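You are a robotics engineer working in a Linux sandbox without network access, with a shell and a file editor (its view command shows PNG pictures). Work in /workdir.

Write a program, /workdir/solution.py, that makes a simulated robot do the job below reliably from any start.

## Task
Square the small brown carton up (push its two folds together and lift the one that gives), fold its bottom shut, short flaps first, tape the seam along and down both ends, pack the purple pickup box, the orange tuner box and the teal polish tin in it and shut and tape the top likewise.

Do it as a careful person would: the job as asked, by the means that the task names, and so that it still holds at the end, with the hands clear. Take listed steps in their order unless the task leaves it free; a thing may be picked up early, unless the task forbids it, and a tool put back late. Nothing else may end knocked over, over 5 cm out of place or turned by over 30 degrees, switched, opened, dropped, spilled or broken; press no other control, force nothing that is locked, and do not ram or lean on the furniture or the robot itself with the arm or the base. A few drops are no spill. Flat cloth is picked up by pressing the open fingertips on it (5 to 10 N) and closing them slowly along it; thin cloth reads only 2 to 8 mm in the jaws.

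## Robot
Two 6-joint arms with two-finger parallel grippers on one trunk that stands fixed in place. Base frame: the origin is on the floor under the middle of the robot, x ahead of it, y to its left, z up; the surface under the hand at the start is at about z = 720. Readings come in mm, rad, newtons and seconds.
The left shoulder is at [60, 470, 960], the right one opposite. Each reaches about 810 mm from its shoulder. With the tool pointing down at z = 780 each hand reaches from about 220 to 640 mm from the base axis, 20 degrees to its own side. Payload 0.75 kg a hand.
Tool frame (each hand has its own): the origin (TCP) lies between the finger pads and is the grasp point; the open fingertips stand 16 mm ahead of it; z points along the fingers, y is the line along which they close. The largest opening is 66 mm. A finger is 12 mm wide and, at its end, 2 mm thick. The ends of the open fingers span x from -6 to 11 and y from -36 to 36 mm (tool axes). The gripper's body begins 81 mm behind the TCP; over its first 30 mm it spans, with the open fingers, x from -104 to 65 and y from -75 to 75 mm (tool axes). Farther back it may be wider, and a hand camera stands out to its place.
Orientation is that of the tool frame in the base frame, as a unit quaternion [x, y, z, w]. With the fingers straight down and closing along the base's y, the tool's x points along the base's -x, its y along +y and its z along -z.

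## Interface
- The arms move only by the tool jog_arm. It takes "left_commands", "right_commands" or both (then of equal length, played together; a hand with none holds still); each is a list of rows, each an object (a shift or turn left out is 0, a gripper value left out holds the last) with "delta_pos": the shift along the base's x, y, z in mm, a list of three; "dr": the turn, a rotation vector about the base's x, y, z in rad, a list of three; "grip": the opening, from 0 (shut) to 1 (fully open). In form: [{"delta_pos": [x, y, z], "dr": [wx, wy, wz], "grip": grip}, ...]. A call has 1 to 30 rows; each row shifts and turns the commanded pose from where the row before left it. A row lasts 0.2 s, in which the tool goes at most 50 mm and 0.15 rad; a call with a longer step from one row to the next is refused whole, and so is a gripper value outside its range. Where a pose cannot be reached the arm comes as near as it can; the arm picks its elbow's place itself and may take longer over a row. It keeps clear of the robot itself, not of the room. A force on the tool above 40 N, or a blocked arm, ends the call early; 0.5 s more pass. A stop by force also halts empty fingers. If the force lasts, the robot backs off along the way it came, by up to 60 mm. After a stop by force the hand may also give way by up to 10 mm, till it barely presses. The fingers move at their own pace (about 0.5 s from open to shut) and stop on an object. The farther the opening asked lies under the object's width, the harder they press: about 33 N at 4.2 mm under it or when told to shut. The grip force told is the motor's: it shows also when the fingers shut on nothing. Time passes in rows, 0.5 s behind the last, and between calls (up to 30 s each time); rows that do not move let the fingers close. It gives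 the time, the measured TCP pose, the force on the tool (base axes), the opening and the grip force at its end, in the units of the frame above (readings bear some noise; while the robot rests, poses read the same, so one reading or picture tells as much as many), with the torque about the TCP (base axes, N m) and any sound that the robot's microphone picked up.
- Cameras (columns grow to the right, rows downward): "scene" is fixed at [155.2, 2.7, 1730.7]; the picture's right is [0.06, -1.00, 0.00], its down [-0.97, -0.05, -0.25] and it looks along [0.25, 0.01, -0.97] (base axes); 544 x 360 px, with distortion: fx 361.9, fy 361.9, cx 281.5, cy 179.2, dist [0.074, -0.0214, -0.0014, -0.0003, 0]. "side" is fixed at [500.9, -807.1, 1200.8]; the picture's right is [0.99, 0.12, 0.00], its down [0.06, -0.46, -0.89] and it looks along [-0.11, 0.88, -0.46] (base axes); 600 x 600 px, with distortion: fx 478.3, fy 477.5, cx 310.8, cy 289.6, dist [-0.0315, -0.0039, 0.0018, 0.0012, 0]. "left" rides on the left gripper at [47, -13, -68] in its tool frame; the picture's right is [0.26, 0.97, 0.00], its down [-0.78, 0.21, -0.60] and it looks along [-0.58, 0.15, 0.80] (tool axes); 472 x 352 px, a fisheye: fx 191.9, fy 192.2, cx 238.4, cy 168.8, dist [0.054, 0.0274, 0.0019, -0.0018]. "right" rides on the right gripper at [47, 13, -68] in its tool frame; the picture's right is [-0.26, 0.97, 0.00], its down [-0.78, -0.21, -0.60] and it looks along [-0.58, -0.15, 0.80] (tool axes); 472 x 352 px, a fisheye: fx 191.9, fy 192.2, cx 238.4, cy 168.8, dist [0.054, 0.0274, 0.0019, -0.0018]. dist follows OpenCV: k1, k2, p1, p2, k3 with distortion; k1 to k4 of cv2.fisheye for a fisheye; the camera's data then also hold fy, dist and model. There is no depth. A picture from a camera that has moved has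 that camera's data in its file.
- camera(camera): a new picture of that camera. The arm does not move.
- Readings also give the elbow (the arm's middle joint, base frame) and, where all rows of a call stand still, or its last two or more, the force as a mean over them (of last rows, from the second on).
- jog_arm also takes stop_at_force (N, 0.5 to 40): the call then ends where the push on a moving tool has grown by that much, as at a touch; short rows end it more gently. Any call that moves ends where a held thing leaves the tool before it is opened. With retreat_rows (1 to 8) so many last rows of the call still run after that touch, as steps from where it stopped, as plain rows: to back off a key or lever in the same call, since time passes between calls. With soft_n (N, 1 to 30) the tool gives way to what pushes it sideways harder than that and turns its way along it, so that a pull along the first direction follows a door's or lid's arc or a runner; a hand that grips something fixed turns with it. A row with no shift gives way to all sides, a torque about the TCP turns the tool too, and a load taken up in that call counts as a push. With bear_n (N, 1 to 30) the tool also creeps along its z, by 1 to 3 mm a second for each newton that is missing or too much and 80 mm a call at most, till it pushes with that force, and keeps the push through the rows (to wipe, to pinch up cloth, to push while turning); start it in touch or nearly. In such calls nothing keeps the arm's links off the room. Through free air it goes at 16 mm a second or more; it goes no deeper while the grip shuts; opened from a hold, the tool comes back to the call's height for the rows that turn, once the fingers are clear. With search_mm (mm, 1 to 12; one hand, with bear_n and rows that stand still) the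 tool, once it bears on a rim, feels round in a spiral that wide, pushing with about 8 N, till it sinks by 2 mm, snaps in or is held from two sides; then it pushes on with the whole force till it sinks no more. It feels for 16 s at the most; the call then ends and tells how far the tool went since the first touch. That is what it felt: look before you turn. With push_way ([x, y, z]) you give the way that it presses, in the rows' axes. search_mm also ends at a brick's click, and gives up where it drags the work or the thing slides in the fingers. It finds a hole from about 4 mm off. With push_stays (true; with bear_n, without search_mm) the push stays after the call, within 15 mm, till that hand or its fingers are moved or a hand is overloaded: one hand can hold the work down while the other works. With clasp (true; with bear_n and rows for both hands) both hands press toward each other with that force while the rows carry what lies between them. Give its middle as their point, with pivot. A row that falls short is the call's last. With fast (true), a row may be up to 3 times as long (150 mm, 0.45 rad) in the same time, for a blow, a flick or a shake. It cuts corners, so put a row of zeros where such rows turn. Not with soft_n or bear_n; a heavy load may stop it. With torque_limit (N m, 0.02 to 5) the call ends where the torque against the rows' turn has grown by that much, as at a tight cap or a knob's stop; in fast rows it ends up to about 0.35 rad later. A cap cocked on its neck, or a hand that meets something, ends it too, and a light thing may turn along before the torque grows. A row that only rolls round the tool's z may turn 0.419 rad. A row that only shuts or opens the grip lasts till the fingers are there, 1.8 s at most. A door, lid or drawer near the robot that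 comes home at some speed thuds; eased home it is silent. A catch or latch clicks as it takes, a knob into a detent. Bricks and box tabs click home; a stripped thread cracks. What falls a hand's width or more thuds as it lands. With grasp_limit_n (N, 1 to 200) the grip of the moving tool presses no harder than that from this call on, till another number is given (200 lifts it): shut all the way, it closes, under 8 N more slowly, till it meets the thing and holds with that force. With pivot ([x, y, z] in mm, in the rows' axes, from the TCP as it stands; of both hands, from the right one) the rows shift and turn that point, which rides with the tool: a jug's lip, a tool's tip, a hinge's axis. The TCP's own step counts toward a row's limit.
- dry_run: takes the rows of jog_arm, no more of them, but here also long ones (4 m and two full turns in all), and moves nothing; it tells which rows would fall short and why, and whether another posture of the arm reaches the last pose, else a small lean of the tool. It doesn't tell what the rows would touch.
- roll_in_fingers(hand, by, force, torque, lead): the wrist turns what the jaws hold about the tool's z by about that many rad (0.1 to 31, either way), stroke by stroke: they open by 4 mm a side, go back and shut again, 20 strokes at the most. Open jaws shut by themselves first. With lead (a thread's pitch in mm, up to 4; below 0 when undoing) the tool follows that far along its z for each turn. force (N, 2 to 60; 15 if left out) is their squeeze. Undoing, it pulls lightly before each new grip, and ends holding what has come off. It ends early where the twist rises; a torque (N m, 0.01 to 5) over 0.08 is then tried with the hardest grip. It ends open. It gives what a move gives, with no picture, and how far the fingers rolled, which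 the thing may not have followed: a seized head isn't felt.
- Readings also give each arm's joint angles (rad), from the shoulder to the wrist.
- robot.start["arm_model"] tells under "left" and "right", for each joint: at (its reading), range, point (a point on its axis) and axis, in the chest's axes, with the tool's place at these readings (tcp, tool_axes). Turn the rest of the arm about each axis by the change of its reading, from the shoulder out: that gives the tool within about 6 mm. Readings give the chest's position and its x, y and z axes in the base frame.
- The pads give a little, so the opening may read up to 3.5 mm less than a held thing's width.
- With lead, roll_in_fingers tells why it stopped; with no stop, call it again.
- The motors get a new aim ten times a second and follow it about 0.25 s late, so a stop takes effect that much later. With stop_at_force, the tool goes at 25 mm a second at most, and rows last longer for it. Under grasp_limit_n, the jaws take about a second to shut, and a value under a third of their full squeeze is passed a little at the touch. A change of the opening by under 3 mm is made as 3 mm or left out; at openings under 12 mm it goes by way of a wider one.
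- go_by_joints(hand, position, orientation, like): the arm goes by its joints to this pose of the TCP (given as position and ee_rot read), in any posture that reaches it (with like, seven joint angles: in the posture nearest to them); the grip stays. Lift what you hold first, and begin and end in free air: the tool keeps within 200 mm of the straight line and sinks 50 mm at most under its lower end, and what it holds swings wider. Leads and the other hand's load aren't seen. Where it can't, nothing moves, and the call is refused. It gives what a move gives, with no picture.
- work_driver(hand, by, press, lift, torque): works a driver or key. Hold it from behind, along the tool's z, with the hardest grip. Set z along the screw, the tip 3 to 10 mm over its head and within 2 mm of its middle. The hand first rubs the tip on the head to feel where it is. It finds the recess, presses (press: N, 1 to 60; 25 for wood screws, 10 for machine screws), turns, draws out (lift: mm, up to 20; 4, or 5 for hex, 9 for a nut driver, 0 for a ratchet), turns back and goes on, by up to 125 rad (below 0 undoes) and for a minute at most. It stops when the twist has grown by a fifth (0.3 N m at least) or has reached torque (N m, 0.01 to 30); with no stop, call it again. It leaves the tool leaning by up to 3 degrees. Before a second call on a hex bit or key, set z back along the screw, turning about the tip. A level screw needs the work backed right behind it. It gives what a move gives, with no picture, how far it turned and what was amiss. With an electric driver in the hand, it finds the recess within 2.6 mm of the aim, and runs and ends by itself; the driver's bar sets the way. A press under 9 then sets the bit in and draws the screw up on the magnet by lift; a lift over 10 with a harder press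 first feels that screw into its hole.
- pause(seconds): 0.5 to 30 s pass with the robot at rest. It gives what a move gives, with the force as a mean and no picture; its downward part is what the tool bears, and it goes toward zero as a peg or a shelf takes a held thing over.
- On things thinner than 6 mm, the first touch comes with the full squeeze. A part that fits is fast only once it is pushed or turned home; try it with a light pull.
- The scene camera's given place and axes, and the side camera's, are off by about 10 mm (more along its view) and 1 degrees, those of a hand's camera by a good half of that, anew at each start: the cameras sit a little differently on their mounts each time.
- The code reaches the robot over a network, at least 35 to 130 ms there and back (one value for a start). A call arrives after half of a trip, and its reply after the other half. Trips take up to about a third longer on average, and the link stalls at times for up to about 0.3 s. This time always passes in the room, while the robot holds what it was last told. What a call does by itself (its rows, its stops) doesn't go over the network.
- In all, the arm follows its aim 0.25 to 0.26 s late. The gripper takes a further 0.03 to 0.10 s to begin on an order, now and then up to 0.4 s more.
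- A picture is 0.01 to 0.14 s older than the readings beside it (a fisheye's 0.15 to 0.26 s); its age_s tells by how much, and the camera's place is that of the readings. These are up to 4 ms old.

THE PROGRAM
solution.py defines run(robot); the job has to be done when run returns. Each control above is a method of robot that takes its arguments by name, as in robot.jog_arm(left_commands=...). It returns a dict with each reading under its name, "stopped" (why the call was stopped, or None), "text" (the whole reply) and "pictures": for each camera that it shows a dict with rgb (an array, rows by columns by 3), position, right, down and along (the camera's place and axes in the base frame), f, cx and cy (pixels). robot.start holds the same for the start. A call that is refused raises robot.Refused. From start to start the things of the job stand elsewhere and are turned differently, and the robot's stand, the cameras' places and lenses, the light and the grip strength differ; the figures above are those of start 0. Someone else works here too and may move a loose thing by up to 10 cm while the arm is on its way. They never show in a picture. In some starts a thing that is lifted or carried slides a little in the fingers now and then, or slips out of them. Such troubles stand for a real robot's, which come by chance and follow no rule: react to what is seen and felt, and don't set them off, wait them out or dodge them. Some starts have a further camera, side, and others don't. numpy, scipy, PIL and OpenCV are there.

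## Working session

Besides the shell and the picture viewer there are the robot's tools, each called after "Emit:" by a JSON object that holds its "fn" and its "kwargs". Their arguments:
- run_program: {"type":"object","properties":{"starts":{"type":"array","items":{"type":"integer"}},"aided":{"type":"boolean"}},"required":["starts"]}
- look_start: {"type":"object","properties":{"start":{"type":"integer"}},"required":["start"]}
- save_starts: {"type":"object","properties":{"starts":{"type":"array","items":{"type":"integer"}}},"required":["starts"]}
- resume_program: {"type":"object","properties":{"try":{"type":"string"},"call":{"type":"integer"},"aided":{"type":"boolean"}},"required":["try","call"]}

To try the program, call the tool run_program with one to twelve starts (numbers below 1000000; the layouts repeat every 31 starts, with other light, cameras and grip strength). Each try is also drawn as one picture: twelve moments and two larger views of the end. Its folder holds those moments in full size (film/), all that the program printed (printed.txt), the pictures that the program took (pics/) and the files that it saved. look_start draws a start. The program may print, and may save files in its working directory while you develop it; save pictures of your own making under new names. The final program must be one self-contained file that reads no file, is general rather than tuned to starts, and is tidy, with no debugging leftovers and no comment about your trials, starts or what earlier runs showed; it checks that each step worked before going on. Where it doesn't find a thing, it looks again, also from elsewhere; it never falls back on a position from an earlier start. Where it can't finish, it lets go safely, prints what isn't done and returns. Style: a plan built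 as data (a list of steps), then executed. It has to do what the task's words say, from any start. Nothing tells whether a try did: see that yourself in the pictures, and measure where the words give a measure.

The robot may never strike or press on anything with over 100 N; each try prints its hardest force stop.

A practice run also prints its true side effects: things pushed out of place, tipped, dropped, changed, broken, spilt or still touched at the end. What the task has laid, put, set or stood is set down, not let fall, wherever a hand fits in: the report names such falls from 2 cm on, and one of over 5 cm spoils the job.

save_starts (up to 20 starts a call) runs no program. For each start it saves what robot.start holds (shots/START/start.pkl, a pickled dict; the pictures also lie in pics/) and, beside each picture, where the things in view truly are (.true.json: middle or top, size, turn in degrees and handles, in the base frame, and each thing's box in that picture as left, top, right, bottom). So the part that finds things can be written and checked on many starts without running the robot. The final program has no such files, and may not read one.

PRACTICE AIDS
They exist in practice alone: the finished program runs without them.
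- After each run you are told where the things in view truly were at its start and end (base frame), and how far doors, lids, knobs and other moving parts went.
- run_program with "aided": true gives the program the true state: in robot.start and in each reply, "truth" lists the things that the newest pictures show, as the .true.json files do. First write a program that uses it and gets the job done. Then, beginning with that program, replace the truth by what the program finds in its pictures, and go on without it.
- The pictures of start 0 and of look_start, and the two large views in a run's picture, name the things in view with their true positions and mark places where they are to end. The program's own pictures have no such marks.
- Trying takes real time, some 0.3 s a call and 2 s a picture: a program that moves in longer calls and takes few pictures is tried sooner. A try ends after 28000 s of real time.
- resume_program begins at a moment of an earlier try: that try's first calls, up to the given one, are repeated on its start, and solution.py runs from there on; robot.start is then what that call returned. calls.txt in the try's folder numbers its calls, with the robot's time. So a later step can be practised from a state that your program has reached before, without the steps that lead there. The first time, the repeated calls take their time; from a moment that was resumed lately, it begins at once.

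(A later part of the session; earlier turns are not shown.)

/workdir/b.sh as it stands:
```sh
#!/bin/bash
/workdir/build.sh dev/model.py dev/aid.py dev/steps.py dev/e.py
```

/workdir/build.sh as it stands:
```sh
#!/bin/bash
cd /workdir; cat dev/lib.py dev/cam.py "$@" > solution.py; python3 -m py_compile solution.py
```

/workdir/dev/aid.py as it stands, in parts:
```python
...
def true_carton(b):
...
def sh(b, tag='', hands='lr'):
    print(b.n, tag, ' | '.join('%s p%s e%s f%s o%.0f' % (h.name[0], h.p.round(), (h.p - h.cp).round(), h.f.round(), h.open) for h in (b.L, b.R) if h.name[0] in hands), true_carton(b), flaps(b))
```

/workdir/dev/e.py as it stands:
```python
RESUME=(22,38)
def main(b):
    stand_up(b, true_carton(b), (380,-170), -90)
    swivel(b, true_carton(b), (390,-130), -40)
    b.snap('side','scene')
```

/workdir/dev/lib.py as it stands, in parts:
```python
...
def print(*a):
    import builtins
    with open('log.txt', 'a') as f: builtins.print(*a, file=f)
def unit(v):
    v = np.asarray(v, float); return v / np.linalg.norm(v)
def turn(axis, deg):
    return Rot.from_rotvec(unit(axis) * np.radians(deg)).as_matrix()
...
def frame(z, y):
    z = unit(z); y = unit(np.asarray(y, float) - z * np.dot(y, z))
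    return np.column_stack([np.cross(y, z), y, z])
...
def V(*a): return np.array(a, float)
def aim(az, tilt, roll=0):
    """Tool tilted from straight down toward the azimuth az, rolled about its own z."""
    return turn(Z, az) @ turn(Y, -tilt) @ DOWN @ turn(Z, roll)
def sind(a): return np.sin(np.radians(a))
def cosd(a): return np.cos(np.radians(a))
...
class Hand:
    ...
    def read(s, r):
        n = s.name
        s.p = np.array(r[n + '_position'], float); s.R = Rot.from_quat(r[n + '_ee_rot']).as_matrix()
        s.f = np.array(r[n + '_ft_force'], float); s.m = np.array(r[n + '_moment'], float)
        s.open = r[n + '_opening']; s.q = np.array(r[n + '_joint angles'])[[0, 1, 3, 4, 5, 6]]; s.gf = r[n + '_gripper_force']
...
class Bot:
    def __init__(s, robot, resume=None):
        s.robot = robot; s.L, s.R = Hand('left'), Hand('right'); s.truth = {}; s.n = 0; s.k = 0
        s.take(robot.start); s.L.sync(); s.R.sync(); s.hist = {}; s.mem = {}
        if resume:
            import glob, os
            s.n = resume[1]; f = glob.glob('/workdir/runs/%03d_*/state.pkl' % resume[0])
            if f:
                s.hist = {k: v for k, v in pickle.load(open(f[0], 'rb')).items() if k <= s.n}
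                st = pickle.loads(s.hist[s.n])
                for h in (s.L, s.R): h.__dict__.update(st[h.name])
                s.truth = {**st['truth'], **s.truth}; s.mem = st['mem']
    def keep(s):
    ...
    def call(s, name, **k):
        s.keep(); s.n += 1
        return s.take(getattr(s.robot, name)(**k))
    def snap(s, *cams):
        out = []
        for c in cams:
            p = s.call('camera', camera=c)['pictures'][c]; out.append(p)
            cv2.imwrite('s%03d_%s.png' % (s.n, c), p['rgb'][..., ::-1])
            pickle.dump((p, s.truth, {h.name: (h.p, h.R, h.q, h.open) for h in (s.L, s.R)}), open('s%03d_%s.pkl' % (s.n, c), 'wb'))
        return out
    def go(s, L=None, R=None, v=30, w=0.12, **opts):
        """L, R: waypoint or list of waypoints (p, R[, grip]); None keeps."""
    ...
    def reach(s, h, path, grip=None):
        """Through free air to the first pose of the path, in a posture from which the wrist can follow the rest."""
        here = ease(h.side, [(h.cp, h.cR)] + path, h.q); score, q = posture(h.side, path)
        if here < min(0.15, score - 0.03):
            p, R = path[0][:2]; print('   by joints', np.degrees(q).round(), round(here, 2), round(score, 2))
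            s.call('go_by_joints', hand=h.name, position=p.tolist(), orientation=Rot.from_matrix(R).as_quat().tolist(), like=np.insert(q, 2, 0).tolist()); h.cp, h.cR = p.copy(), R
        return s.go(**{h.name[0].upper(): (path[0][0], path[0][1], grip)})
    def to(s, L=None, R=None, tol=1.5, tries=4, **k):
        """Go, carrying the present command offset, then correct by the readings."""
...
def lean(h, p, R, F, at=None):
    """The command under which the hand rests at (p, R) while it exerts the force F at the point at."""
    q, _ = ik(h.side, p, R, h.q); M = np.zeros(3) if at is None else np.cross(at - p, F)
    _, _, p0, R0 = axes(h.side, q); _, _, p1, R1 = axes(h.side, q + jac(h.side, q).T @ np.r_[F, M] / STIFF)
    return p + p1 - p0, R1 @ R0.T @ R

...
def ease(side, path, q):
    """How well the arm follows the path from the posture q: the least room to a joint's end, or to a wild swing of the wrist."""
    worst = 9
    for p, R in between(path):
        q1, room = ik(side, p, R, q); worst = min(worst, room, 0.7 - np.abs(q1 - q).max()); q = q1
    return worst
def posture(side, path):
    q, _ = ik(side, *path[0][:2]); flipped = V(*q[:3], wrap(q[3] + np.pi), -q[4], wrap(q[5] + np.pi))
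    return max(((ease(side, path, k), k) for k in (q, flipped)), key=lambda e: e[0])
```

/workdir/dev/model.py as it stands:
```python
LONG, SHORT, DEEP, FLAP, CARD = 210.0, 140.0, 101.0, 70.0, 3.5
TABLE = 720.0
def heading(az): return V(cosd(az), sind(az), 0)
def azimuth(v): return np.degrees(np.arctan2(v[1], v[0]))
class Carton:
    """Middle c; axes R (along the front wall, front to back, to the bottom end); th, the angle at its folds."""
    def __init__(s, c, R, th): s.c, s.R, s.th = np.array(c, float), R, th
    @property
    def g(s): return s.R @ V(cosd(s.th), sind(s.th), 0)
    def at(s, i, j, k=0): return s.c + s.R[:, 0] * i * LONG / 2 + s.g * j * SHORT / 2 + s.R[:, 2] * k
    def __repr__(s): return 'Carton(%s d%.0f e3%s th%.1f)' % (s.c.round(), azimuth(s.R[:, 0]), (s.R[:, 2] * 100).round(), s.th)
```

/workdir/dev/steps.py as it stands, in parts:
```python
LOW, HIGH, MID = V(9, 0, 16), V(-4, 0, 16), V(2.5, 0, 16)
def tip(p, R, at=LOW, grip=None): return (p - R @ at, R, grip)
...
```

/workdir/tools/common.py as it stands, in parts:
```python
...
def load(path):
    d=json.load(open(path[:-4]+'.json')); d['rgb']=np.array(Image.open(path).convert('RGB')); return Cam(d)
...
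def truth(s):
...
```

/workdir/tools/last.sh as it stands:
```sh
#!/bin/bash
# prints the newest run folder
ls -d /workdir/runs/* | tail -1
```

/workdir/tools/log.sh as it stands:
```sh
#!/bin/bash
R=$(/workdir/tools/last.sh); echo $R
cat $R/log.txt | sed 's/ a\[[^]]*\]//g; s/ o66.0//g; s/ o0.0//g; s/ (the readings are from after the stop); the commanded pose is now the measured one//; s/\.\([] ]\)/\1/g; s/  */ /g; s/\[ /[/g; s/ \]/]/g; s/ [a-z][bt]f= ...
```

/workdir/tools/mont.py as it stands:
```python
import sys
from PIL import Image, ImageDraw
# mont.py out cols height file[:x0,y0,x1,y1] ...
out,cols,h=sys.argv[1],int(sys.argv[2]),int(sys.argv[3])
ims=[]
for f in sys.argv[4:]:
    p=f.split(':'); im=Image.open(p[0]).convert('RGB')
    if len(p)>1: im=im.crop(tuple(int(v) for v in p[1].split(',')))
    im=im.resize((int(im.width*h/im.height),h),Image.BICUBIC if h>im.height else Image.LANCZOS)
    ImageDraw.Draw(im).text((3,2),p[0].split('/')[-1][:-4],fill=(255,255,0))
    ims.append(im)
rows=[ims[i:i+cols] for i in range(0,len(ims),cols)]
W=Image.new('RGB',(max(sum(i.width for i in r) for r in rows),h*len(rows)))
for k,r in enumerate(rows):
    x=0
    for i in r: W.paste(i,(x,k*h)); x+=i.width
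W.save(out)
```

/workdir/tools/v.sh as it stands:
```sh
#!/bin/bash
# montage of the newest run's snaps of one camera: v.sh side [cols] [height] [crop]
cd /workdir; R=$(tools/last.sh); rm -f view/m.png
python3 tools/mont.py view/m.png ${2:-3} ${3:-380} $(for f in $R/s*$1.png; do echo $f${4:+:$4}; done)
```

```bash
cd /workdir; ls runs | tail -5; cat build.sh; python3 - <<'E'
import re
s=open('dev/lib.py').read()
s=s.replace("s.truth = {**st['truth'], **s.truth}; s.mem = st['mem']","s.truth = {**st['truth'], **{k: dict(t, n=s.n) for k, t in s.truth.items()}}; s.mem = st['mem']")
open('dev/lib.py','w').write(s)
E
python3 - <<'E'
import pickle,glob
f=glob.glob('/workdir/runs/022_*/state.pkl')[0]
h=pickle.load(open(f,'rb')); st=pickle.loads(h[38])
for k,t in st['truth'].items(): print(k,t)
E
./b.sh
```

```text
019_start8
020_start8
021_start8
022_start8
023_start8
#!/bin/bash
cd /workdir; cat dev/lib.py dev/cam.py "$@" > solution.py; python3 -m py_compile solution.py
carton {'name': 'small brown carton', 'centre': [431.0, -207.0, 722.0], 'size': [210.0, 101.0, 4.0], 'yaw': -81.0, 'tilt': 0, 'foot_top_z': [720.0, 723.0], 'n': 38}
purple pickup box {'name': 'purple pickup box', 'centre': [477.0, 131.0, 749.0], 'size': [100.0, 55.0, 40.0], 'yaw': -122.0, 'tilt': 0, 'foot_top_z': [729.0, 769.0], 'n': 38}
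carton inside {'name': 'small brown carton inside', 'top': [387.0, -214.0, 793.0], 'size': [198.0, 128.0], 'yaw': -81.0, 'n': 38}
orange tuner box {'name': 'orange tuner box', 'centre': [399.0, 186.0, 751.0], 'size': [95.0, 50.0, 45.0], 'yaw': -129.0, 'tilt': 0, 'foot_top_z': [729.0, 774.0], 'n': 38}
teal polish tin {'name': 'teal polish tin', 'centre': [322.0, 241.0, 754.0], 'size': [52.0, 52.0, 50.0], 'yaw': -125.0, 'tilt': 0, 'foot_top_z': [729.0, 779.0], 'n': 38}
order board {'name': 'order board', 'centre': [399.0, 186.0, 724.0], 'size': [150.0, 290.0, 9.0], 'yaw': -125.0, 'tilt': 0, 'foot_top_z': [720.0, 729.0], 'n': 0}
carton left wall {'name': 'small brown carton left wall', 'centre': [414.0, -99.0, 794.0], 'moves': 'turns', 'axis': [-0.99, -0.16, 0.0], 'pivot': [414.0, -98.0, 864.0], 'now': 92.0, 'shut_open': [90.0, 0.0], 'n': 38}
carton left bottom flap {'name': 'small brown carton left bottom flap', 'centre': [332.0, -113.0, 794.0], 'handles': [[306.0, -117.0, 816.0]], 'moves': 'turns', 'axis': [-0.01, 0.03, 1.0], 'pivot': [367.0, -106.0, 794.0], 'now': 1.3, 'shut_open': [90.0, 0.0], 'n': 38}
carton front bottom flap {'name': 'small brown carton front bottom flap', 'centre': [346.0, -221.0, 722.0], 'handles': [[314.0, -192.0, 722.0]], 'moves': 'turns', 'axis': [-0.16, 0.99, 0.0], 'pivot': [381.0, -215.0, 722.0], 'now': 0.6, 'shut_open': [90.0, 0.0], 'n': 38}
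carton left top flap {'name': 'small brown carton left top flap', 'centre': [495.0, -85.0, 794.0], 'handles': [[522.0, -81.0, 794.0]], 'moves': 'turns', 'axis': [0.01, -0.03, -1.0], 'pivot': [460.0, -91.0, 794.0], 'now': -0.0, 'shut_open': [90.0, 0.0], 'n': 38}
carton front top flap {'name': 'small brown carton front top flap', 'centre': [517.0, -193.0, 722.0], 'handles': [[543.0, -188.0, 722.0]], 'moves': 'turns', 'axis': [0.16, -0.99, 0.0], 'pivot': [481.0, -199.0, 722.0], 'now': 0.3, 'shut_open': [90.0, 0.0], 'n': 37}
carton back wall {'name': 'small brown carton back wall', 'centre': [431.0, -202.0, 865.0], 'moves': 'turns', 'axis': [-0.99, -0.16, 0.0], 'pivot': [448.0, -305.0, 863.0], 'now': 88.0, 'shut_open': [90.0, 0.0], 'n': 38}
carton back bottom flap {'name': 'small brown carton back bottom flap', 'centre': [345.0, -216.0, 865.0], 'handles': [[324.0, -254.0, 865.0]], 'moves': 'turns', 'axis': [0.16, -0.99, 0.0], 'pivot': [381.0, -210.0, 865.0], 'now': 0.0, 'shut_open': [90.0, 0.0], 'n': 38}
carton back top flap {'name': 'small brown carton back top flap', 'centre': [516.0, -188.0, 865.0], 'handles': [[543.0, -183.0, 865.0]], 'moves': 'turns', 'axis': [-0.16, 0.99, 0.0], 'pivot': [481.0, -194.0, 865.0], 'now': 0.0, 'shut_open': [90.0, 0.0], 'n': 38}
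carton right wall {'name': 'small brown carton right wall', 'centre': [448.0, -310.0, 794.0], 'moves': 'turns', 'axis': [-0.99, -0.16, 0.0], 'pivot': [448.0, -310.0, 723.0], 'now': 92.0, 'shut_open': [90.0, 0.0], 'n': 38}
carton right bottom flap {'name': 'small brown carton right bottom flap', 'centre': [367.0, -323.0, 794.0], 'handles': [[340.0, -328.0, 771.0]], 'moves': 'turns', 'axis': [0.01, -0.03, -1.0], 'pivot': [402.0, -317.0, 794.0], 'now': -0.0, 'shut_open': [90.0, 0.0], 'n': 38}
carton right top flap {'name': 'small brown carton right top flap', 'centre': [530.0, -296.0, 794.0], 'handles': [[557.0, -292.0, 794.0]], 'moves': 'turns', 'axis': [-0.01, 0.03, 1.0], 'pivot': [495.0, -302.0, 794.0], 'now': 0.0, 'shut_open': [90.0, 0.0], 'n': 38}
red tape gun {'name': 'red tape gun', 'centre': [376.0, -533.0, 749.0], 'size': [307.0, 125.0, 58.0], 'yaw': -17.0, 'tilt': 0, 'foot_top_z': [720.0, 778.0], 'handles': [[281.0, -523.0, 749.0]], 'n': 38}
```

Emit:
{"fn": "resume_program", "kwargs": {"try": "022_start8", "call": 38, "aided": true}}

```text
start 8: the program ran to its end; ended at 163 s after 27 calls; force stops 1, the hardest at 42 N; side effects: none; picture: runs/024_start8/film.png
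truly, at the start (base frame, mm): small brown carton middle [357.0, -88.0, 722.0], turned -96.0 degrees; purple pickup box middle [477.0, 131.0, 749.0], turned -122.0 degrees; small brown carton inside top [313.0, -84.0, 793.0], turned -96.0 degrees; orange tuner box middle [399.0, 186.0, 751.0], turned -129.0 degrees; teal polish tin middle [322.0, 241.0, 754.0], turned -125.0 degrees; order board middle [399.0, 186.0, 724.0], turned -125.0 degrees; small brown carton left wall middle [361.0, -53.0, 728.0], turned to 2.0 degrees (shut 90.0, open 0.0); small brown carton left bottom flap middle [279.0, -45.0, 728.0], turned to 0.0 degrees (shut 90.0, open 0.0); small brown carton front bottom flap middle [271.0, -79.0, 722.0], turned to 0.0 degrees (shut 90.0, open 0.0); small brown carton left top flap middle [443.0, -62.0, 728.0], turned to 0.0 degrees (shut 90.0, open 0.0); small brown carton front top flap middle [443.0, -98.0, 722.0], turned to 0.0 degrees (shut 90.0, open 0.0); small brown carton back wall middle [342.0, -227.0, 731.0], turned to 178.0 degrees (shut 90.0, open 0.0); small brown carton back bottom flap middle [256.0, -218.0, 731.0], turned to 0.0 degrees (shut 90.0, open 0.0); small brown carton back top flap middle [428.0, -237.0, 731.0], turned to 0.0 degrees (shut 90.0, open 0.0); small brown carton right wall middle [338.0, -263.0, 724.0], turned to 2.0 degrees (shut 90.0, open 0.0); small brown carton right bottom flap middle [256.0, -254.0, 724.0], turned to -0.0 degrees (shut 90.0, open 0.0)
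truly, at the end (base frame, mm): small brown carton middle [336.0, -162.0, 841.0], turned -43.0 degrees; purple pickup box middle [477.0, 131.0, 749.0], turned -122.0 degrees; small brown carton inside top [384.0, -110.0, 886.0], turned -43.0 degrees; orange tuner box middle [399.0, 186.0, 751.0], turned -129.0 degrees; teal polish tin middle [322.0, 241.0, 754.0], turned -125.0 degrees; small brown carton right bottom flap middle [473.0, -196.0, 924.0], turned to -1.3 degrees (shut 90.0, open 0.0); small brown carton left bottom flap middle [317.0, -50.0, 924.0], turned to 1.3 degrees (shut 90.0, open 0.0); small brown carton left wall middle [317.0, -49.0, 841.0], turned to 76.6 degrees (shut 90.0, open 0.0); small brown carton back bottom flap middle [454.0, -82.0, 928.0], turned to 0.0 degrees (shut 90.0, open 0.0); small brown carton back wall middle [454.0, -82.0, 841.0], turned to 103.4 degrees (shut 90.0, open 0.0); small brown carton front bottom flap middle [336.0, -162.0, 928.0], turned to 0.6 degrees (shut 90.0, open 0.0); small brown carton right wall middle [473.0, -195.0, 841.0], turned to 76.6 degrees (shut 90.0, open 0.0); small brown carton left top flap middle [317.0, -49.0, 759.0], turned to -0.0 degrees (shut 90.0, open 0.0); small brown carton back top flap middle [455.0, -81.0, 755.0], turned to -0.5 degrees (shut 90.0, open 0.0); small brown carton front top flap middle [336.0, -162.0, 755.0], turned to 1.1 degrees (shut 90.0, open 0.0); small brown carton right top flap middle [473.0, -195.0, 759.0], turned to 0.0 degrees (shut 90.0, open 0.0)
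truly, parts that move: small brown carton left wall turns from 90 (shut) to 0 (open) degrees: 2 at the start, 2 to 92 on the way, 76.6 at the end; small brown carton left bottom flap turns from 90 (shut) to 0 (open) degrees: 0 at the start, 0 to 1.3 on the way, 1.3 at the end; small brown carton front bottom flap turns from 90 (shut) to 0 (open) degrees: 0 at the start, 0 to 0.6 on the way, 0.6 at the end; small brown carton left top flap turns from 90 (shut) to 0 (open) degrees: 0 at the start, 0 to 0 on the way, -0 at the end; small brown carton front top flap turns from 90 (shut) to 0 (open) degrees: 0 at the start, 0 to 6.7 on the way, 1.1 at the end; small brown carton back wall turns from 90 (shut) to 0 (open) degrees: 178 at the start, 88 to 178 on the way, 103.4 at the end; small brown carton back bottom flap turns from 90 (shut) to 0 (open) degrees: 0 at the start, 0 to 0 on the way, 0 at the end; small brown carton back top flap turns from 90 (shut) to 0 (open) degrees: 0 at the start, -0.7 to 0.3 on the way, -0.5 at the end
```

```bash
cd /workdir; tools/log.sh
```

```text
/workdir/runs/024_start8

 by joints [49 -16 157 -92 29 120] -0.43 -0.01
 ? ik right margin -0.01 jump 0.08 [40.3 20.9 152.5 -143.6 42.5 172.2] [357.2 -322.9 786.8]
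44 at flap r p[356 -322 784] e[-5 -1 -5] f[-1 0 -2] o40 Carton([431 -204 794] d-81 e3[-99 -16 0] th92.0) lb=1
[40.5 21.2 152.2 -142.8 41.7 171.2]
45 pinched r p[357 -323 784] e[-5 -2 -5] f[-2 -1 1] o2 Carton([440 -222 794] d-84 e3[-99 -11 -0] th89.8) lb=1 rb=2
47 lifted r p[355 -323 827] e[-1 -0 -7] f[1 2 -4] o2 Carton([438 -221 814] d-84 e3[-100 -10 2] th78.8) lb=1
 ? ik right margin 0.10 jump 0.69 [24.2 28.6 74.1 16.6 117.1 23.5] [369.9 -275 982.5]
48 turned r p[368 -276 977] e[-1 -1 -5] f[-3 -1 -1] o2 Carton([364 -169 868] d-79 e3[-4 6 100] th77.7) lb=1 rb=-5
[24.3 29 74.8 16.2 116.8 23.6]
49 low r p[370 -275 948] e[-0 0 -1] f[0 -1 1] o2 Carton([367 -164 845] d-79 e3[-4 -0 100] th77.7) lb=1 rb=-2
 ! 51 stopped in row 3 (right hand): the force on the tool passed its limit at 42 N []
51 down r p[370 -276 944] e[0 0 0] f[2 0 4] o2 Carton([364 -164 841] d-79 e3[-0 -0 100] th77.7) ft=6 lb=1 rb=-3
 ? ik right margin -0.10 jump 0.10 [21.3 39.5 51.2 18.2 128.6 25] [424.6 -275.5 1002.9]
 ! 53 None ['right hand out of reach, approached as far as the arm can: row 6 (row 6: joint 5 at its end (1 is at the shoulder); short by 12.0 mm and 0.0 rad)']
53 free r p[417 -277 995] e[0 0 0] f[-5 -2 -1] o33 Carton([364 -164 841] d-79 e3[0 -0 100] th77.6) lb=1 rb=-1
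 by joints [32 5 94 0 80 34] -0.04 0.61
57 pinched r p[383 -268 931] e[-1 -1 -3] f[1 1 5] o2 Carton([370 -155 843] d-82 e3[-0 -2 100] th76.8) lb=1 rb=-2
63 swivelled r p[463 -195 987] e[-1 -1 -22] f[1 0 -0] o33 Carton([395 -122 841] d-43 e3[0 0 100] th76.6) ft=1 lb=1 rb=-1
```

View /workdir/runs/024_start8/film.png

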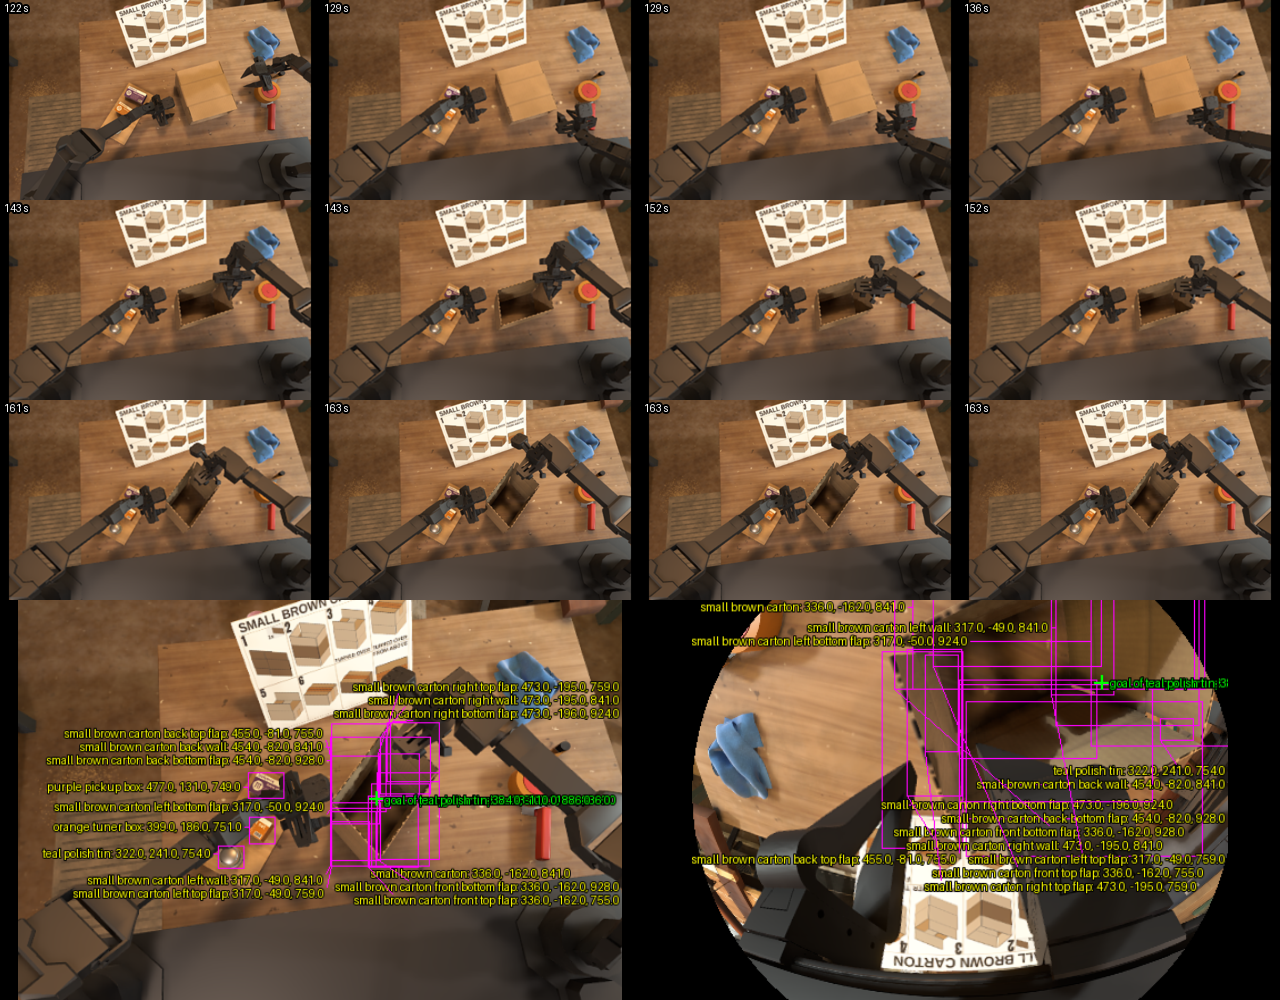

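```bash
cd /workdir; tail -3 runs/024_start8/calls.txt | cut -c1-200; cat >> dev/steps.py <<'E'

def flap_frames(m, short):
    """Hinge middle and outward way of the two upper flaps of a pair, the left hand's first."""
    up = np.sign(m.R[2, 2])
    if short: out = [(m.at(i, 0, up * 47), unit(np.cross(m.g, m.R[:, 2])) * i) for i in (-1, 1)]
    else: out = [(m.at(0, j, up * 50.5), m.R[:, 1] * j) for j in (-1, 1)]
    return sorted([(H, unit(o * V(1, 1, 0))) for H, o in out], key=lambda f: -f[1][1])
def on_flap(f, phi, rho, tilt, roll=0, grip=0, along=0):
    H, o = f
    return tip(H + rho * (Z * cosd(phi) - o * sind(phi)) + 6 * (o * cosd(phi) + Z * sind(phi)) + np.cross(Z, o) * along, aim(azimuth(-o), tilt, roll), MID, grip)
def best_roll(h, make, rolls=(0, 180)):
    sc = [(min(0.3, posture(h.side, make(r))[0]) + 0.1 * (ease(h.side, [(h.cp, h.cR)] + make(r), h.q) > 0.1), r) for r in rolls]; print('   rolls', h.name, sc)
    return max(sc)[1]
E
cat > dev/e.py <<'E'
RESUME=(24,65)
def main(b):
    m = true_carton(b); L, R = b.L, b.R; fl = flap_frames(m, True)
    def path(f, roll, phis): return [on_flap(f, p, 52, np.interp(p, (0, 90, 125), (45, 30, 18)), roll) for p in phis]
    def whole(f, roll): p = path(f, roll, [-30, 0, 45, 90, 125]); return [(p[0][0] + Z * 70, p[0][1])] + p
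    rolls = [best_roll(h, lambda r: whole(f, r)) for h, f in zip((L, R), fl)]
    b.go(L=(L.cp + Z * 100, None), R=(R.cp + Z * 30, None))
    for h, f, r in zip((L, R), fl, rolls): b.reach(h, whole(f, r), 0)
    def sweep(phis): b.go(L=path(fl[0], rolls[0], phis), R=path(fl[1], rolls[1], phis), v=10); sh(b, 'phi%d' % phis[-1])
    b.to(L=path(fl[0], rolls[0], [-30])[0], R=path(fl[1], rolls[1], [-30])[0], tries=2); sh(b, 'start')
    sweep([-15, 0, 15, 30]); sweep([45, 60]); b.snap('side'); sweep([75, 90]); b.snap('side','scene'); sweep([75, 60, 45, 30]); sweep([45, 60, 75, 90, 100, 110]); b.snap('side')
    sweep([100, 90, 75, 60, 45]); sweep([60, 75, 90, 100, 110, 120, 130]); b.snap('side', 'scene'); sweep([120, 110, 100, 90, 75, 60]); b.snap('side')
E
./b.sh
```

```text
63 162.4 s jog_arm
64 162.5 s camera
65 162.6 s camera
```

Emit:
{"fn": "resume_program", "kwargs": {"try": "024_start8", "call": 65, "aided": true}}

```text
start 8: the program ran to its end; ended at 189 s after 21 calls; force stops 1, the hardest at 42 N; side effects: order carton left bottom is still touched; order carton right bottom is still touched; order carton front bottom is still touched; order carton does not stay where it was left; picture: runs/025_start8/film.png
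truly, at the start (base frame, mm): small brown carton middle [357.0, -88.0, 722.0], turned -96.0 degrees; purple pickup box middle [477.0, 131.0, 749.0], turned -122.0 degrees; small brown carton inside top [313.0, -84.0, 793.0], turned -96.0 degrees; orange tuner box middle [399.0, 186.0, 751.0], turned -129.0 degrees; teal polish tin middle [322.0, 241.0, 754.0], turned -125.0 degrees; order board middle [399.0, 186.0, 724.0], turned -125.0 degrees; small brown carton left wall middle [361.0, -53.0, 728.0], turned to 2.0 degrees (shut 90.0, open 0.0); small brown carton left bottom flap middle [279.0, -45.0, 728.0], turned to 0.0 degrees (shut 90.0, open 0.0); small brown carton front bottom flap middle [271.0, -79.0, 722.0], turned to 0.0 degrees (shut 90.0, open 0.0); small brown carton left top flap middle [443.0, -62.0, 728.0], turned to 0.0 degrees (shut 90.0, open 0.0); small brown carton front top flap middle [443.0, -98.0, 722.0], turned to 0.0 degrees (shut 90.0, open 0.0); small brown carton back wall middle [342.0, -227.0, 731.0], turned to 178.0 degrees (shut 90.0, open 0.0); small brown carton back bottom flap middle [256.0, -218.0, 731.0], turned to 0.0 degrees (shut 90.0, open 0.0); small brown carton back top flap middle [428.0, -237.0, 731.0], turned to 0.0 degrees (shut 90.0, open 0.0); small brown carton right wall middle [338.0, -263.0, 724.0], turned to 2.0 degrees (shut 90.0, open 0.0); small brown carton right bottom flap middle [256.0, -254.0, 724.0], turned to -0.0 degrees (shut 90.0, open 0.0)
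truly, at the end (base frame, mm): small brown carton middle [351.0, -175.0, 856.0], turned 6.0 degrees; purple pickup box middle [477.0, 131.0, 749.0], turned -122.0 degrees; small brown carton inside top [341.0, -100.0, 893.0], turned 6.0 degrees; orange tuner box middle [399.0, 186.0, 751.0], turned -129.0 degrees; teal polish tin middle [322.0, 241.0, 754.0], turned -125.0 degrees; small brown carton left bottom flap middle [292.0, -129.0, 930.0], turned to 1.4 degrees (shut 90.0, open 0.0); small brown carton right bottom flap middle [502.0, -110.0, 946.0], turned to 1.2 degrees (shut 90.0, open 0.0); small brown carton front bottom flap middle [344.0, -167.0, 942.0], turned to -0.7 degrees (shut 90.0, open 0.0); small brown carton left wall middle [298.0, -136.0, 848.0], turned to 35.2 degrees (shut 90.0, open 0.0); small brown carton right wall middle [509.0, -118.0, 864.0], turned to 35.2 degrees (shut 90.0, open 0.0); small brown carton back bottom flap middle [449.0, -71.0, 941.0], turned to -0.4 degrees (shut 90.0, open 0.0); small brown carton back wall middle [457.0, -80.0, 856.0], turned to 144.8 degrees (shut 90.0, open 0.0); small brown carton right top flap middle [516.0, -127.0, 782.0], turned to -0.7 degrees (shut 90.0, open 0.0); small brown carton left top flap middle [305.0, -144.0, 766.0], turned to -0.0 degrees (shut 90.0, open 0.0); small brown carton front top flap middle [358.0, -184.0, 771.0], turned to -1.4 degrees (shut 90.0, open 0.0); small brown carton back top flap middle [464.0, -88.0, 770.0], turned to -1.2 degrees (shut 90.0, open 0.0)
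truly, parts that move: small brown carton left wall turns from 90 (shut) to 0 (open) degrees: 2 at the start, 2 to 92 on the way, 35.2 at the end; small brown carton left bottom flap turns from 90 (shut) to 0 (open) degrees: 0 at the start, 0 to 4 on the way, 1.4 at the end; small brown carton front bottom flap turns from 90 (shut) to 0 (open) degrees: 0 at the start, -0.8 to 0.6 on the way, -0.7 at the end; small brown carton left top flap turns from 90 (shut) to 0 (open) degrees: 0 at the start, 0 to 0 on the way, -0 at the end; small brown carton front top flap turns from 90 (shut) to 0 (open) degrees: 0 at the start, -4.6 to 6.7 on the way, -1.4 at the end; small brown carton back wall turns from 90 (shut) to 0 (open) degrees: 178 at the start, 88 to 178 on the way, 144.8 at the end; small brown carton back bottom flap turns from 90 (shut) to 0 (open) degrees: 0 at the start, -0.5 to 0 on the way, -0.4 at the end; small brown carton back top flap turns from 90 (shut) to 0 (open) degrees: 0 at the start, -1.5 to 2.4 on the way, -1.2 at the end
```

```bash
cd /workdir; tools/log.sh; tools/v.sh side 3 380
```

```text
/workdir/runs/025_start8

 rolls left [(np.float64(0.3661467172491507), 0), (np.float64(0.00840415739222422), 180)]
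 rolls right [(np.float64(0.4), 0), (np.float64(0.4), 180)]
 by joints [13 37 55 43 103 74] 0.1 0.35
71 start l p[296 -16 941] e[5 -2 -0] f[1 -1 1] o0 | r p[496 -231 936] e[-3 -1 -6] f[-4 -1 -0] o0 Carton([395 -122 841] d-43 e3[0 0 100] th76.6) ft=1 lb=1 rb=-1
72 phi30 l p[324 -61 945] e[-1 -0 -5] f[-2 5 -0] o0 | r p[469 -192 931] e[2 -6 -16] f[6 2 0] o0 Carton([388 -131 841] d-12 e3[0 0 100] th51.5) lb=4 rb=4
73 phi60 l p[336 -82 933] e[-1 -3 -1] f[-3 5 3] o0 | r p[457 -172 914] e[2 -5 -17] f[5 1 1] o0 Carton([399 -122 841] d7 e3[0 0 100] th37.0) lb=2
75 phi90 l p[342 -91 908] e[-1 -2 -1] f[-3 4 2] o0 | r p[454 -164 902] e[5 -6 -5] f[4 -1 4] o0 Carton([400 -122 841] d10 e3[0 0 100] th29.5) ft=-2 lb=2
78 phi30 l p[327 -63 932] e[2 -2 -19] f[2 -4 -1] o0 | r p[466 -190 939] e[-2 -3 -8] f[-4 -1 -0] o0 Carton([407 -128 866] d1 e3[-11 8 99] th52.8) kt=-2 ft=-1 lb=2
79 phi110 l p[344 -96 908] e[0 -7 16] f[-3 5 12] o0 | r p[453 -163 894] e[5 -5 4] f[2 -1 9] o0 Carton([399 -124 841] d11 e3[0 0 100] th26.5) ft=-2 lb=2
81 phi45 l p[335 -73 924] e[3 -2 -20] f[2 -5 -2] o0 | r p[460 -180 933] e[-0 -4 -8] f[-2 -1 -1] o0 Carton([406 -127 867] d4 e3[-9 8 99] th43.5) kt=-1 ft=-1 lb=2
82 phi130 l p[346 -94 907] e[5 -10 31] f[-4 6 20] o0 | r p[454 -159 895] e[2 4 21] f[-4 -5 29] o0 Carton([400 -121 841] d11 e3[0 -0 100] th25.4) kt=2 ft=-5 lb=2 rb=2
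85 phi60 l p[339 -81 913] e[2 -2 -21] f[2 -6 -1] o0 | r p[453 -171 923] e[-2 -4 -9] f[-3 -2 -1] o0 Carton([404 -128 856] d6 e3[-8 10 99] th35.1) kt=-1 ft=-1 lb=1 rb=1
```

View /workdir/view/m.png

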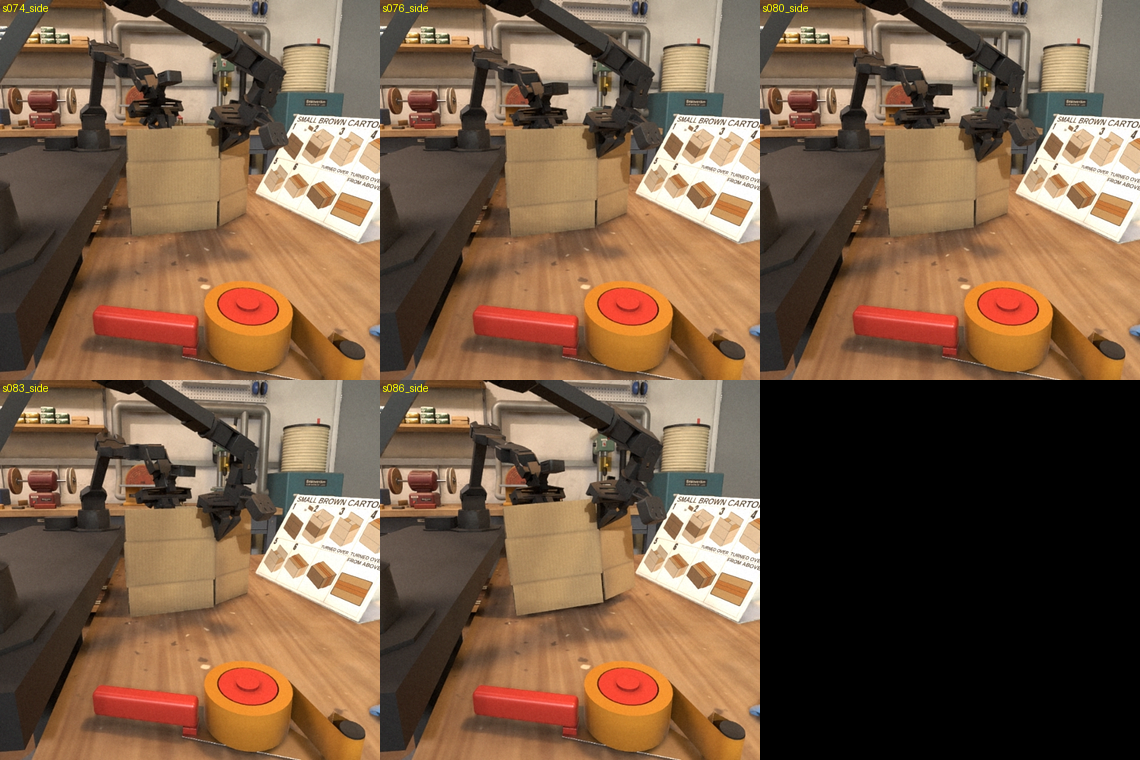

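```bash
cd /workdir
cat > dev/e.py <<'E'
RESUME=(24,65)
def main(b):
    m = true_carton(b); L, R = b.L, b.R; H, o = flap_frames(m, True)[1]; h = R
    Rg = frame(-Z, o * np.sign(o @ h.R[:, 1])); p = H + Z * 42
    b.go(R=(p + Z * 40, Rg, 0.5)); b.to(R=(p, Rg), v=12, tol=2, tries=2); b.go(R=(None, None, 0)); sh(b, 'pinched', 'r')
    m = true_carton(b); H, o = flap_frames(m, True)[1]; p0, R0 = h.p, h.R; H = p0 * V(1, 1, 0) + Z * H[2]; ax = np.cross(o, Z)
    def at(phi, F=6): T = turn(ax, phi); return lean(h, H + T @ (p0 - H), T @ R0, -Z * F, H)
    for phi in (0, 10, 20, 30, 40, 50):
        b.go(R=at(phi), w=0.06); sh(b, 'phi%d M%s q%s' % (phi, np.round(h.m @ ax, 2), np.degrees(h.q).round()), 'r')
    b.snap('side', 'scene'); b.call('pause', seconds=4)
    b.go(R=at(28, 3), w=0.06); sh(b, 'back', 'r'); b.go(R=(None, None, 0.4)); sh(b, 'open', 'r'); b.go(R=(h.cp - h.R[:, 2] * 70, None), v=15); sh(b, 'free', 'r'); b.snap('side')
E
./b.sh
```

```text
(no output)
```

Emit:
{"fn": "resume_program", "kwargs": {"try": "024_start8", "call": 65, "aided": true}}

```text
start 8: the program ran to its end; ended at 184 s after 17 calls; force stops 0; side effects: order carton back is still touched; order carton left is still touched; order carton right bottom is still touched; picture: runs/026_start8/film.png
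truly, at the start (base frame, mm): small brown carton middle [357.0, -88.0, 722.0], turned -96.0 degrees; purple pickup box middle [477.0, 131.0, 749.0], turned -122.0 degrees; small brown carton inside top [313.0, -84.0, 793.0], turned -96.0 degrees; orange tuner box middle [399.0, 186.0, 751.0], turned -129.0 degrees; teal polish tin middle [322.0, 241.0, 754.0], turned -125.0 degrees; order board middle [399.0, 186.0, 724.0], turned -125.0 degrees; small brown carton left wall middle [361.0, -53.0, 728.0], turned to 2.0 degrees (shut 90.0, open 0.0); small brown carton left bottom flap middle [279.0, -45.0, 728.0], turned to 0.0 degrees (shut 90.0, open 0.0); small brown carton front bottom flap middle [271.0, -79.0, 722.0], turned to 0.0 degrees (shut 90.0, open 0.0); small brown carton left top flap middle [443.0, -62.0, 728.0], turned to 0.0 degrees (shut 90.0, open 0.0); small brown carton front top flap middle [443.0, -98.0, 722.0], turned to 0.0 degrees (shut 90.0, open 0.0); small brown carton back wall middle [342.0, -227.0, 731.0], turned to 178.0 degrees (shut 90.0, open 0.0); small brown carton back bottom flap middle [256.0, -218.0, 731.0], turned to 0.0 degrees (shut 90.0, open 0.0); small brown carton back top flap middle [428.0, -237.0, 731.0], turned to 0.0 degrees (shut 90.0, open 0.0); small brown carton right wall middle [338.0, -263.0, 724.0], turned to 2.0 degrees (shut 90.0, open 0.0); small brown carton right bottom flap middle [256.0, -254.0, 724.0], turned to -0.0 degrees (shut 90.0, open 0.0)
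truly, at the end (base frame, mm): small brown carton middle [345.0, -156.0, 854.0], turned -47.0 degrees; purple pickup box middle [477.0, 131.0, 749.0], turned -122.0 degrees; small brown carton inside top [394.0, -102.0, 896.0], turned -47.0 degrees; orange tuner box middle [399.0, 186.0, 751.0], turned -129.0 degrees; teal polish tin middle [322.0, 241.0, 754.0], turned -125.0 degrees; small brown carton right bottom flap middle [465.0, -175.0, 944.0], turned to 24.3 degrees (shut 90.0, open 0.0); small brown carton left bottom flap middle [328.0, -33.0, 922.0], turned to 1.2 degrees (shut 90.0, open 0.0); small brown carton left wall middle [334.0, -41.0, 840.0], turned to 77.6 degrees (shut 90.0, open 0.0); small brown carton back bottom flap middle [463.0, -70.0, 939.0], turned to -2.8 degrees (shut 90.0, open 0.0); small brown carton front bottom flap middle [339.0, -146.0, 939.0], turned to 0.6 degrees (shut 90.0, open 0.0); small brown carton right wall middle [479.0, -196.0, 867.0], turned to 77.6 degrees (shut 90.0, open 0.0); small brown carton back wall middle [467.0, -81.0, 854.0], turned to 102.4 degrees (shut 90.0, open 0.0); small brown carton left top flap middle [339.0, -51.0, 758.0], turned to 0.0 degrees (shut 90.0, open 0.0); small brown carton back top flap middle [474.0, -91.0, 768.0], turned to -0.5 degrees (shut 90.0, open 0.0); small brown carton right top flap middle [484.0, -205.0, 786.0], turned to -0.0 degrees (shut 90.0, open 0.0); small brown carton front top flap middle [351.0, -165.0, 768.0], turned to 1.0 degrees (shut 90.0, open 0.0)
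truly, parts that move: small brown carton left wall turns from 90 (shut) to 0 (open) degrees: 2 at the start, 2 to 78.1 on the way, 77.6 at the end; small brown carton left bottom flap turns from 90 (shut) to 0 (open) degrees: 0 at the start, 0 to 1.3 on the way, 1.2 at the end; small brown carton front bottom flap turns from 90 (shut) to 0 (open) degrees: 0 at the start, 0 to 0.6 on the way, 0.6 at the end; small brown carton left top flap turns from 90 (shut) to 0 (open) degrees: 0 at the start, 0 to 0 on the way, 0 at the end; small brown carton front top flap turns from 90 (shut) to 0 (open) degrees: 0 at the start, 0 to 3.7 on the way, 1 at the end; small brown carton back wall turns from 90 (shut) to 0 (open) degrees: 178 at the start, 101.9 to 178 on the way, 102.4 at the end; small brown carton back bottom flap turns from 90 (shut) to 0 (open) degrees: 0 at the start, -13.3 to 0 on the way, -2.8 at the end; small brown carton back top flap turns from 90 (shut) to 0 (open) degrees: 0 at the start, -3.2 to 0 on the way, -0.5 at the end
```

```bash
cd /workdir; tools/log.sh; tools/v.sh side 3 380
```

```text
/workdir/runs/026_start8

69 pinched r p[472 -196 926] e[-1 -3 -7] f[-4 -4 0] o2 Carton([392 -118 841] d-42 e3[0 0 100] th71.9) ft=1 lb=1 rb=-2
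70 phi0 M0.04 q[34 31 71 -0 79 -0] r p[472 -196 926] e[2 1 8] f[1 0 13] o2 Carton([392 -118 841] d-42 e3[0 -0 100] th71.9) ft=1 lb=1 rb=-3
71 phi10 M-0.14 q[38 32 70 -10 81 6] r p[470 -192 928] e[4 -1 10] f[-0 -0 15] o2 Carton([392 -119 841] d-42 e3[0 -0 100] th71.9) ft=2 lb=1 rb=6
72 phi20 M-0.19 q[43 34 68 -19 84 12] r p[468 -186 929] e[6 -1 13] f[-2 -2 18] o2 Carton([392 -118 841] d-42 e3[0 -0 100] th71.9) kb=-2 ft=2 lb=1 rb=15
73 phi30 M-0.17 q[47 36 66 -28 88 17] r p[465 -180 929] e[6 -1 16] f[-0 -1 21] o2 Carton([391 -119 841] d-42 e3[0 -0 100] th71.9) kb=-6 kt=-2 ft=2 lb=1 rb=25
74 phi40 M-0.14 q[50 40 64 -37 92 21] r p[462 -174 928] e[6 1 19] f[-1 0 22] o2 Carton([391 -120 841] d-42 e3[0 -0 100] th71.9) kb=-10 kt=-2 ft=3 lb=1 rb=34
75 phi50 M-0.15 q[53 44 61 -45 97 24] r p[458 -168 925] e[5 2 22] f[-1 -1 23] o2 Carton([392 -119 841] d-44 e3[0 -0 100] th73.2) kb=-13 kt=-3 ft=4 lb=1 rb=44
79 back r p[468 -182 928] e[6 -2 10] f[3 3 17] o2 Carton([401 -115 844] d-48 e3[1 -3 100] th77.9) kb=-4 lb=1 rb=30
80 open r p[462 -182 914] e[1 -1 -3] f[0 0 2] o27 Carton([402 -117 841] d-48 e3[0 -0 100] th78.1) kb=-2 lb=1 rb=24
81 free r p[451 -157 972] e[4 -7 -7] f[-3 -5 -1] o27 Carton([406 -119 853] d-47 e3[-7 11 99] th77.6) kb=-3 lb=1 rb=24
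```

View /workdir/view/m.png

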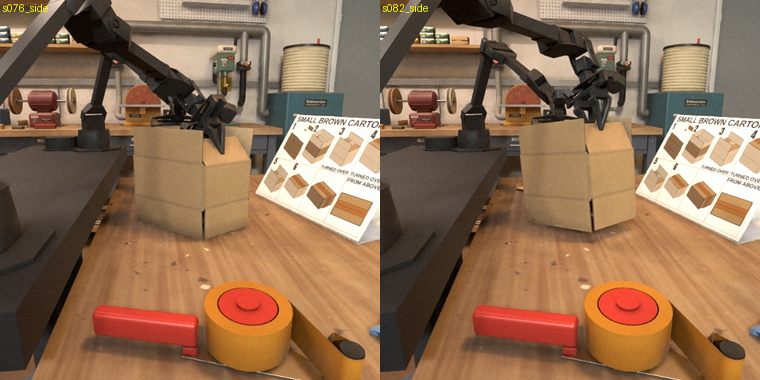

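```bash
cd /workdir; ls runs/026_start8 runs/026_start8/film | head -40; python3 - <<'E'
import pickle,glob,cv2
p,t,h=pickle.load(open('/workdir/runs/026_start8/s082_side.pkl','rb'))
for k in h: print(k,h[k][0],h[k][1].round(2))
im=cv2.imread('/workdir/runs/026_start8/s082_side.png')[100:420,180:480]
f=sorted(glob.glob('/workdir/runs/026_start8/film/*'))
s=cv2.imread('/workdir/runs/026_start8/s077_scene.png')[60:300,150:450]
import numpy as np
cv2.imwrite('/workdir/view/m.png',np.hstack([cv2.resize(im,(600,640),interpolation=cv2.INTER_CUBIC),cv2.resize(s,(800,640),interpolation=cv2.INTER_CUBIC)]))
E
```

```text
runs/026_start8:
calls.txt
film
film.png
log.txt
pics
printed.txt
s076_side.pkl
s076_side.png
s077_scene.pkl
s077_scene.png
s082_side.pkl
s082_side.png
solution.py
state.pkl

runs/026_start8/film:
00_162s.png
01_162s.png
02_163s.png
03_163s.png
04_172s.png
05_172s.png
06_174s.png
07_174s.png
08_184s.png
09_184s.png
10_184s.png
11_184s.png
left [3.812e+02 3.000e-01 8.923e+02] [[-0.13  0.98  0.12]
 [ 0.71  0.18 -0.68]
 [-0.69 -0.   -0.72]]
right [ 451.1 -157.4  972. ] [[-0.85 -0.5   0.19]
 [-0.53  0.73 -0.43]
 [ 0.08 -0.47 -0.88]]
```

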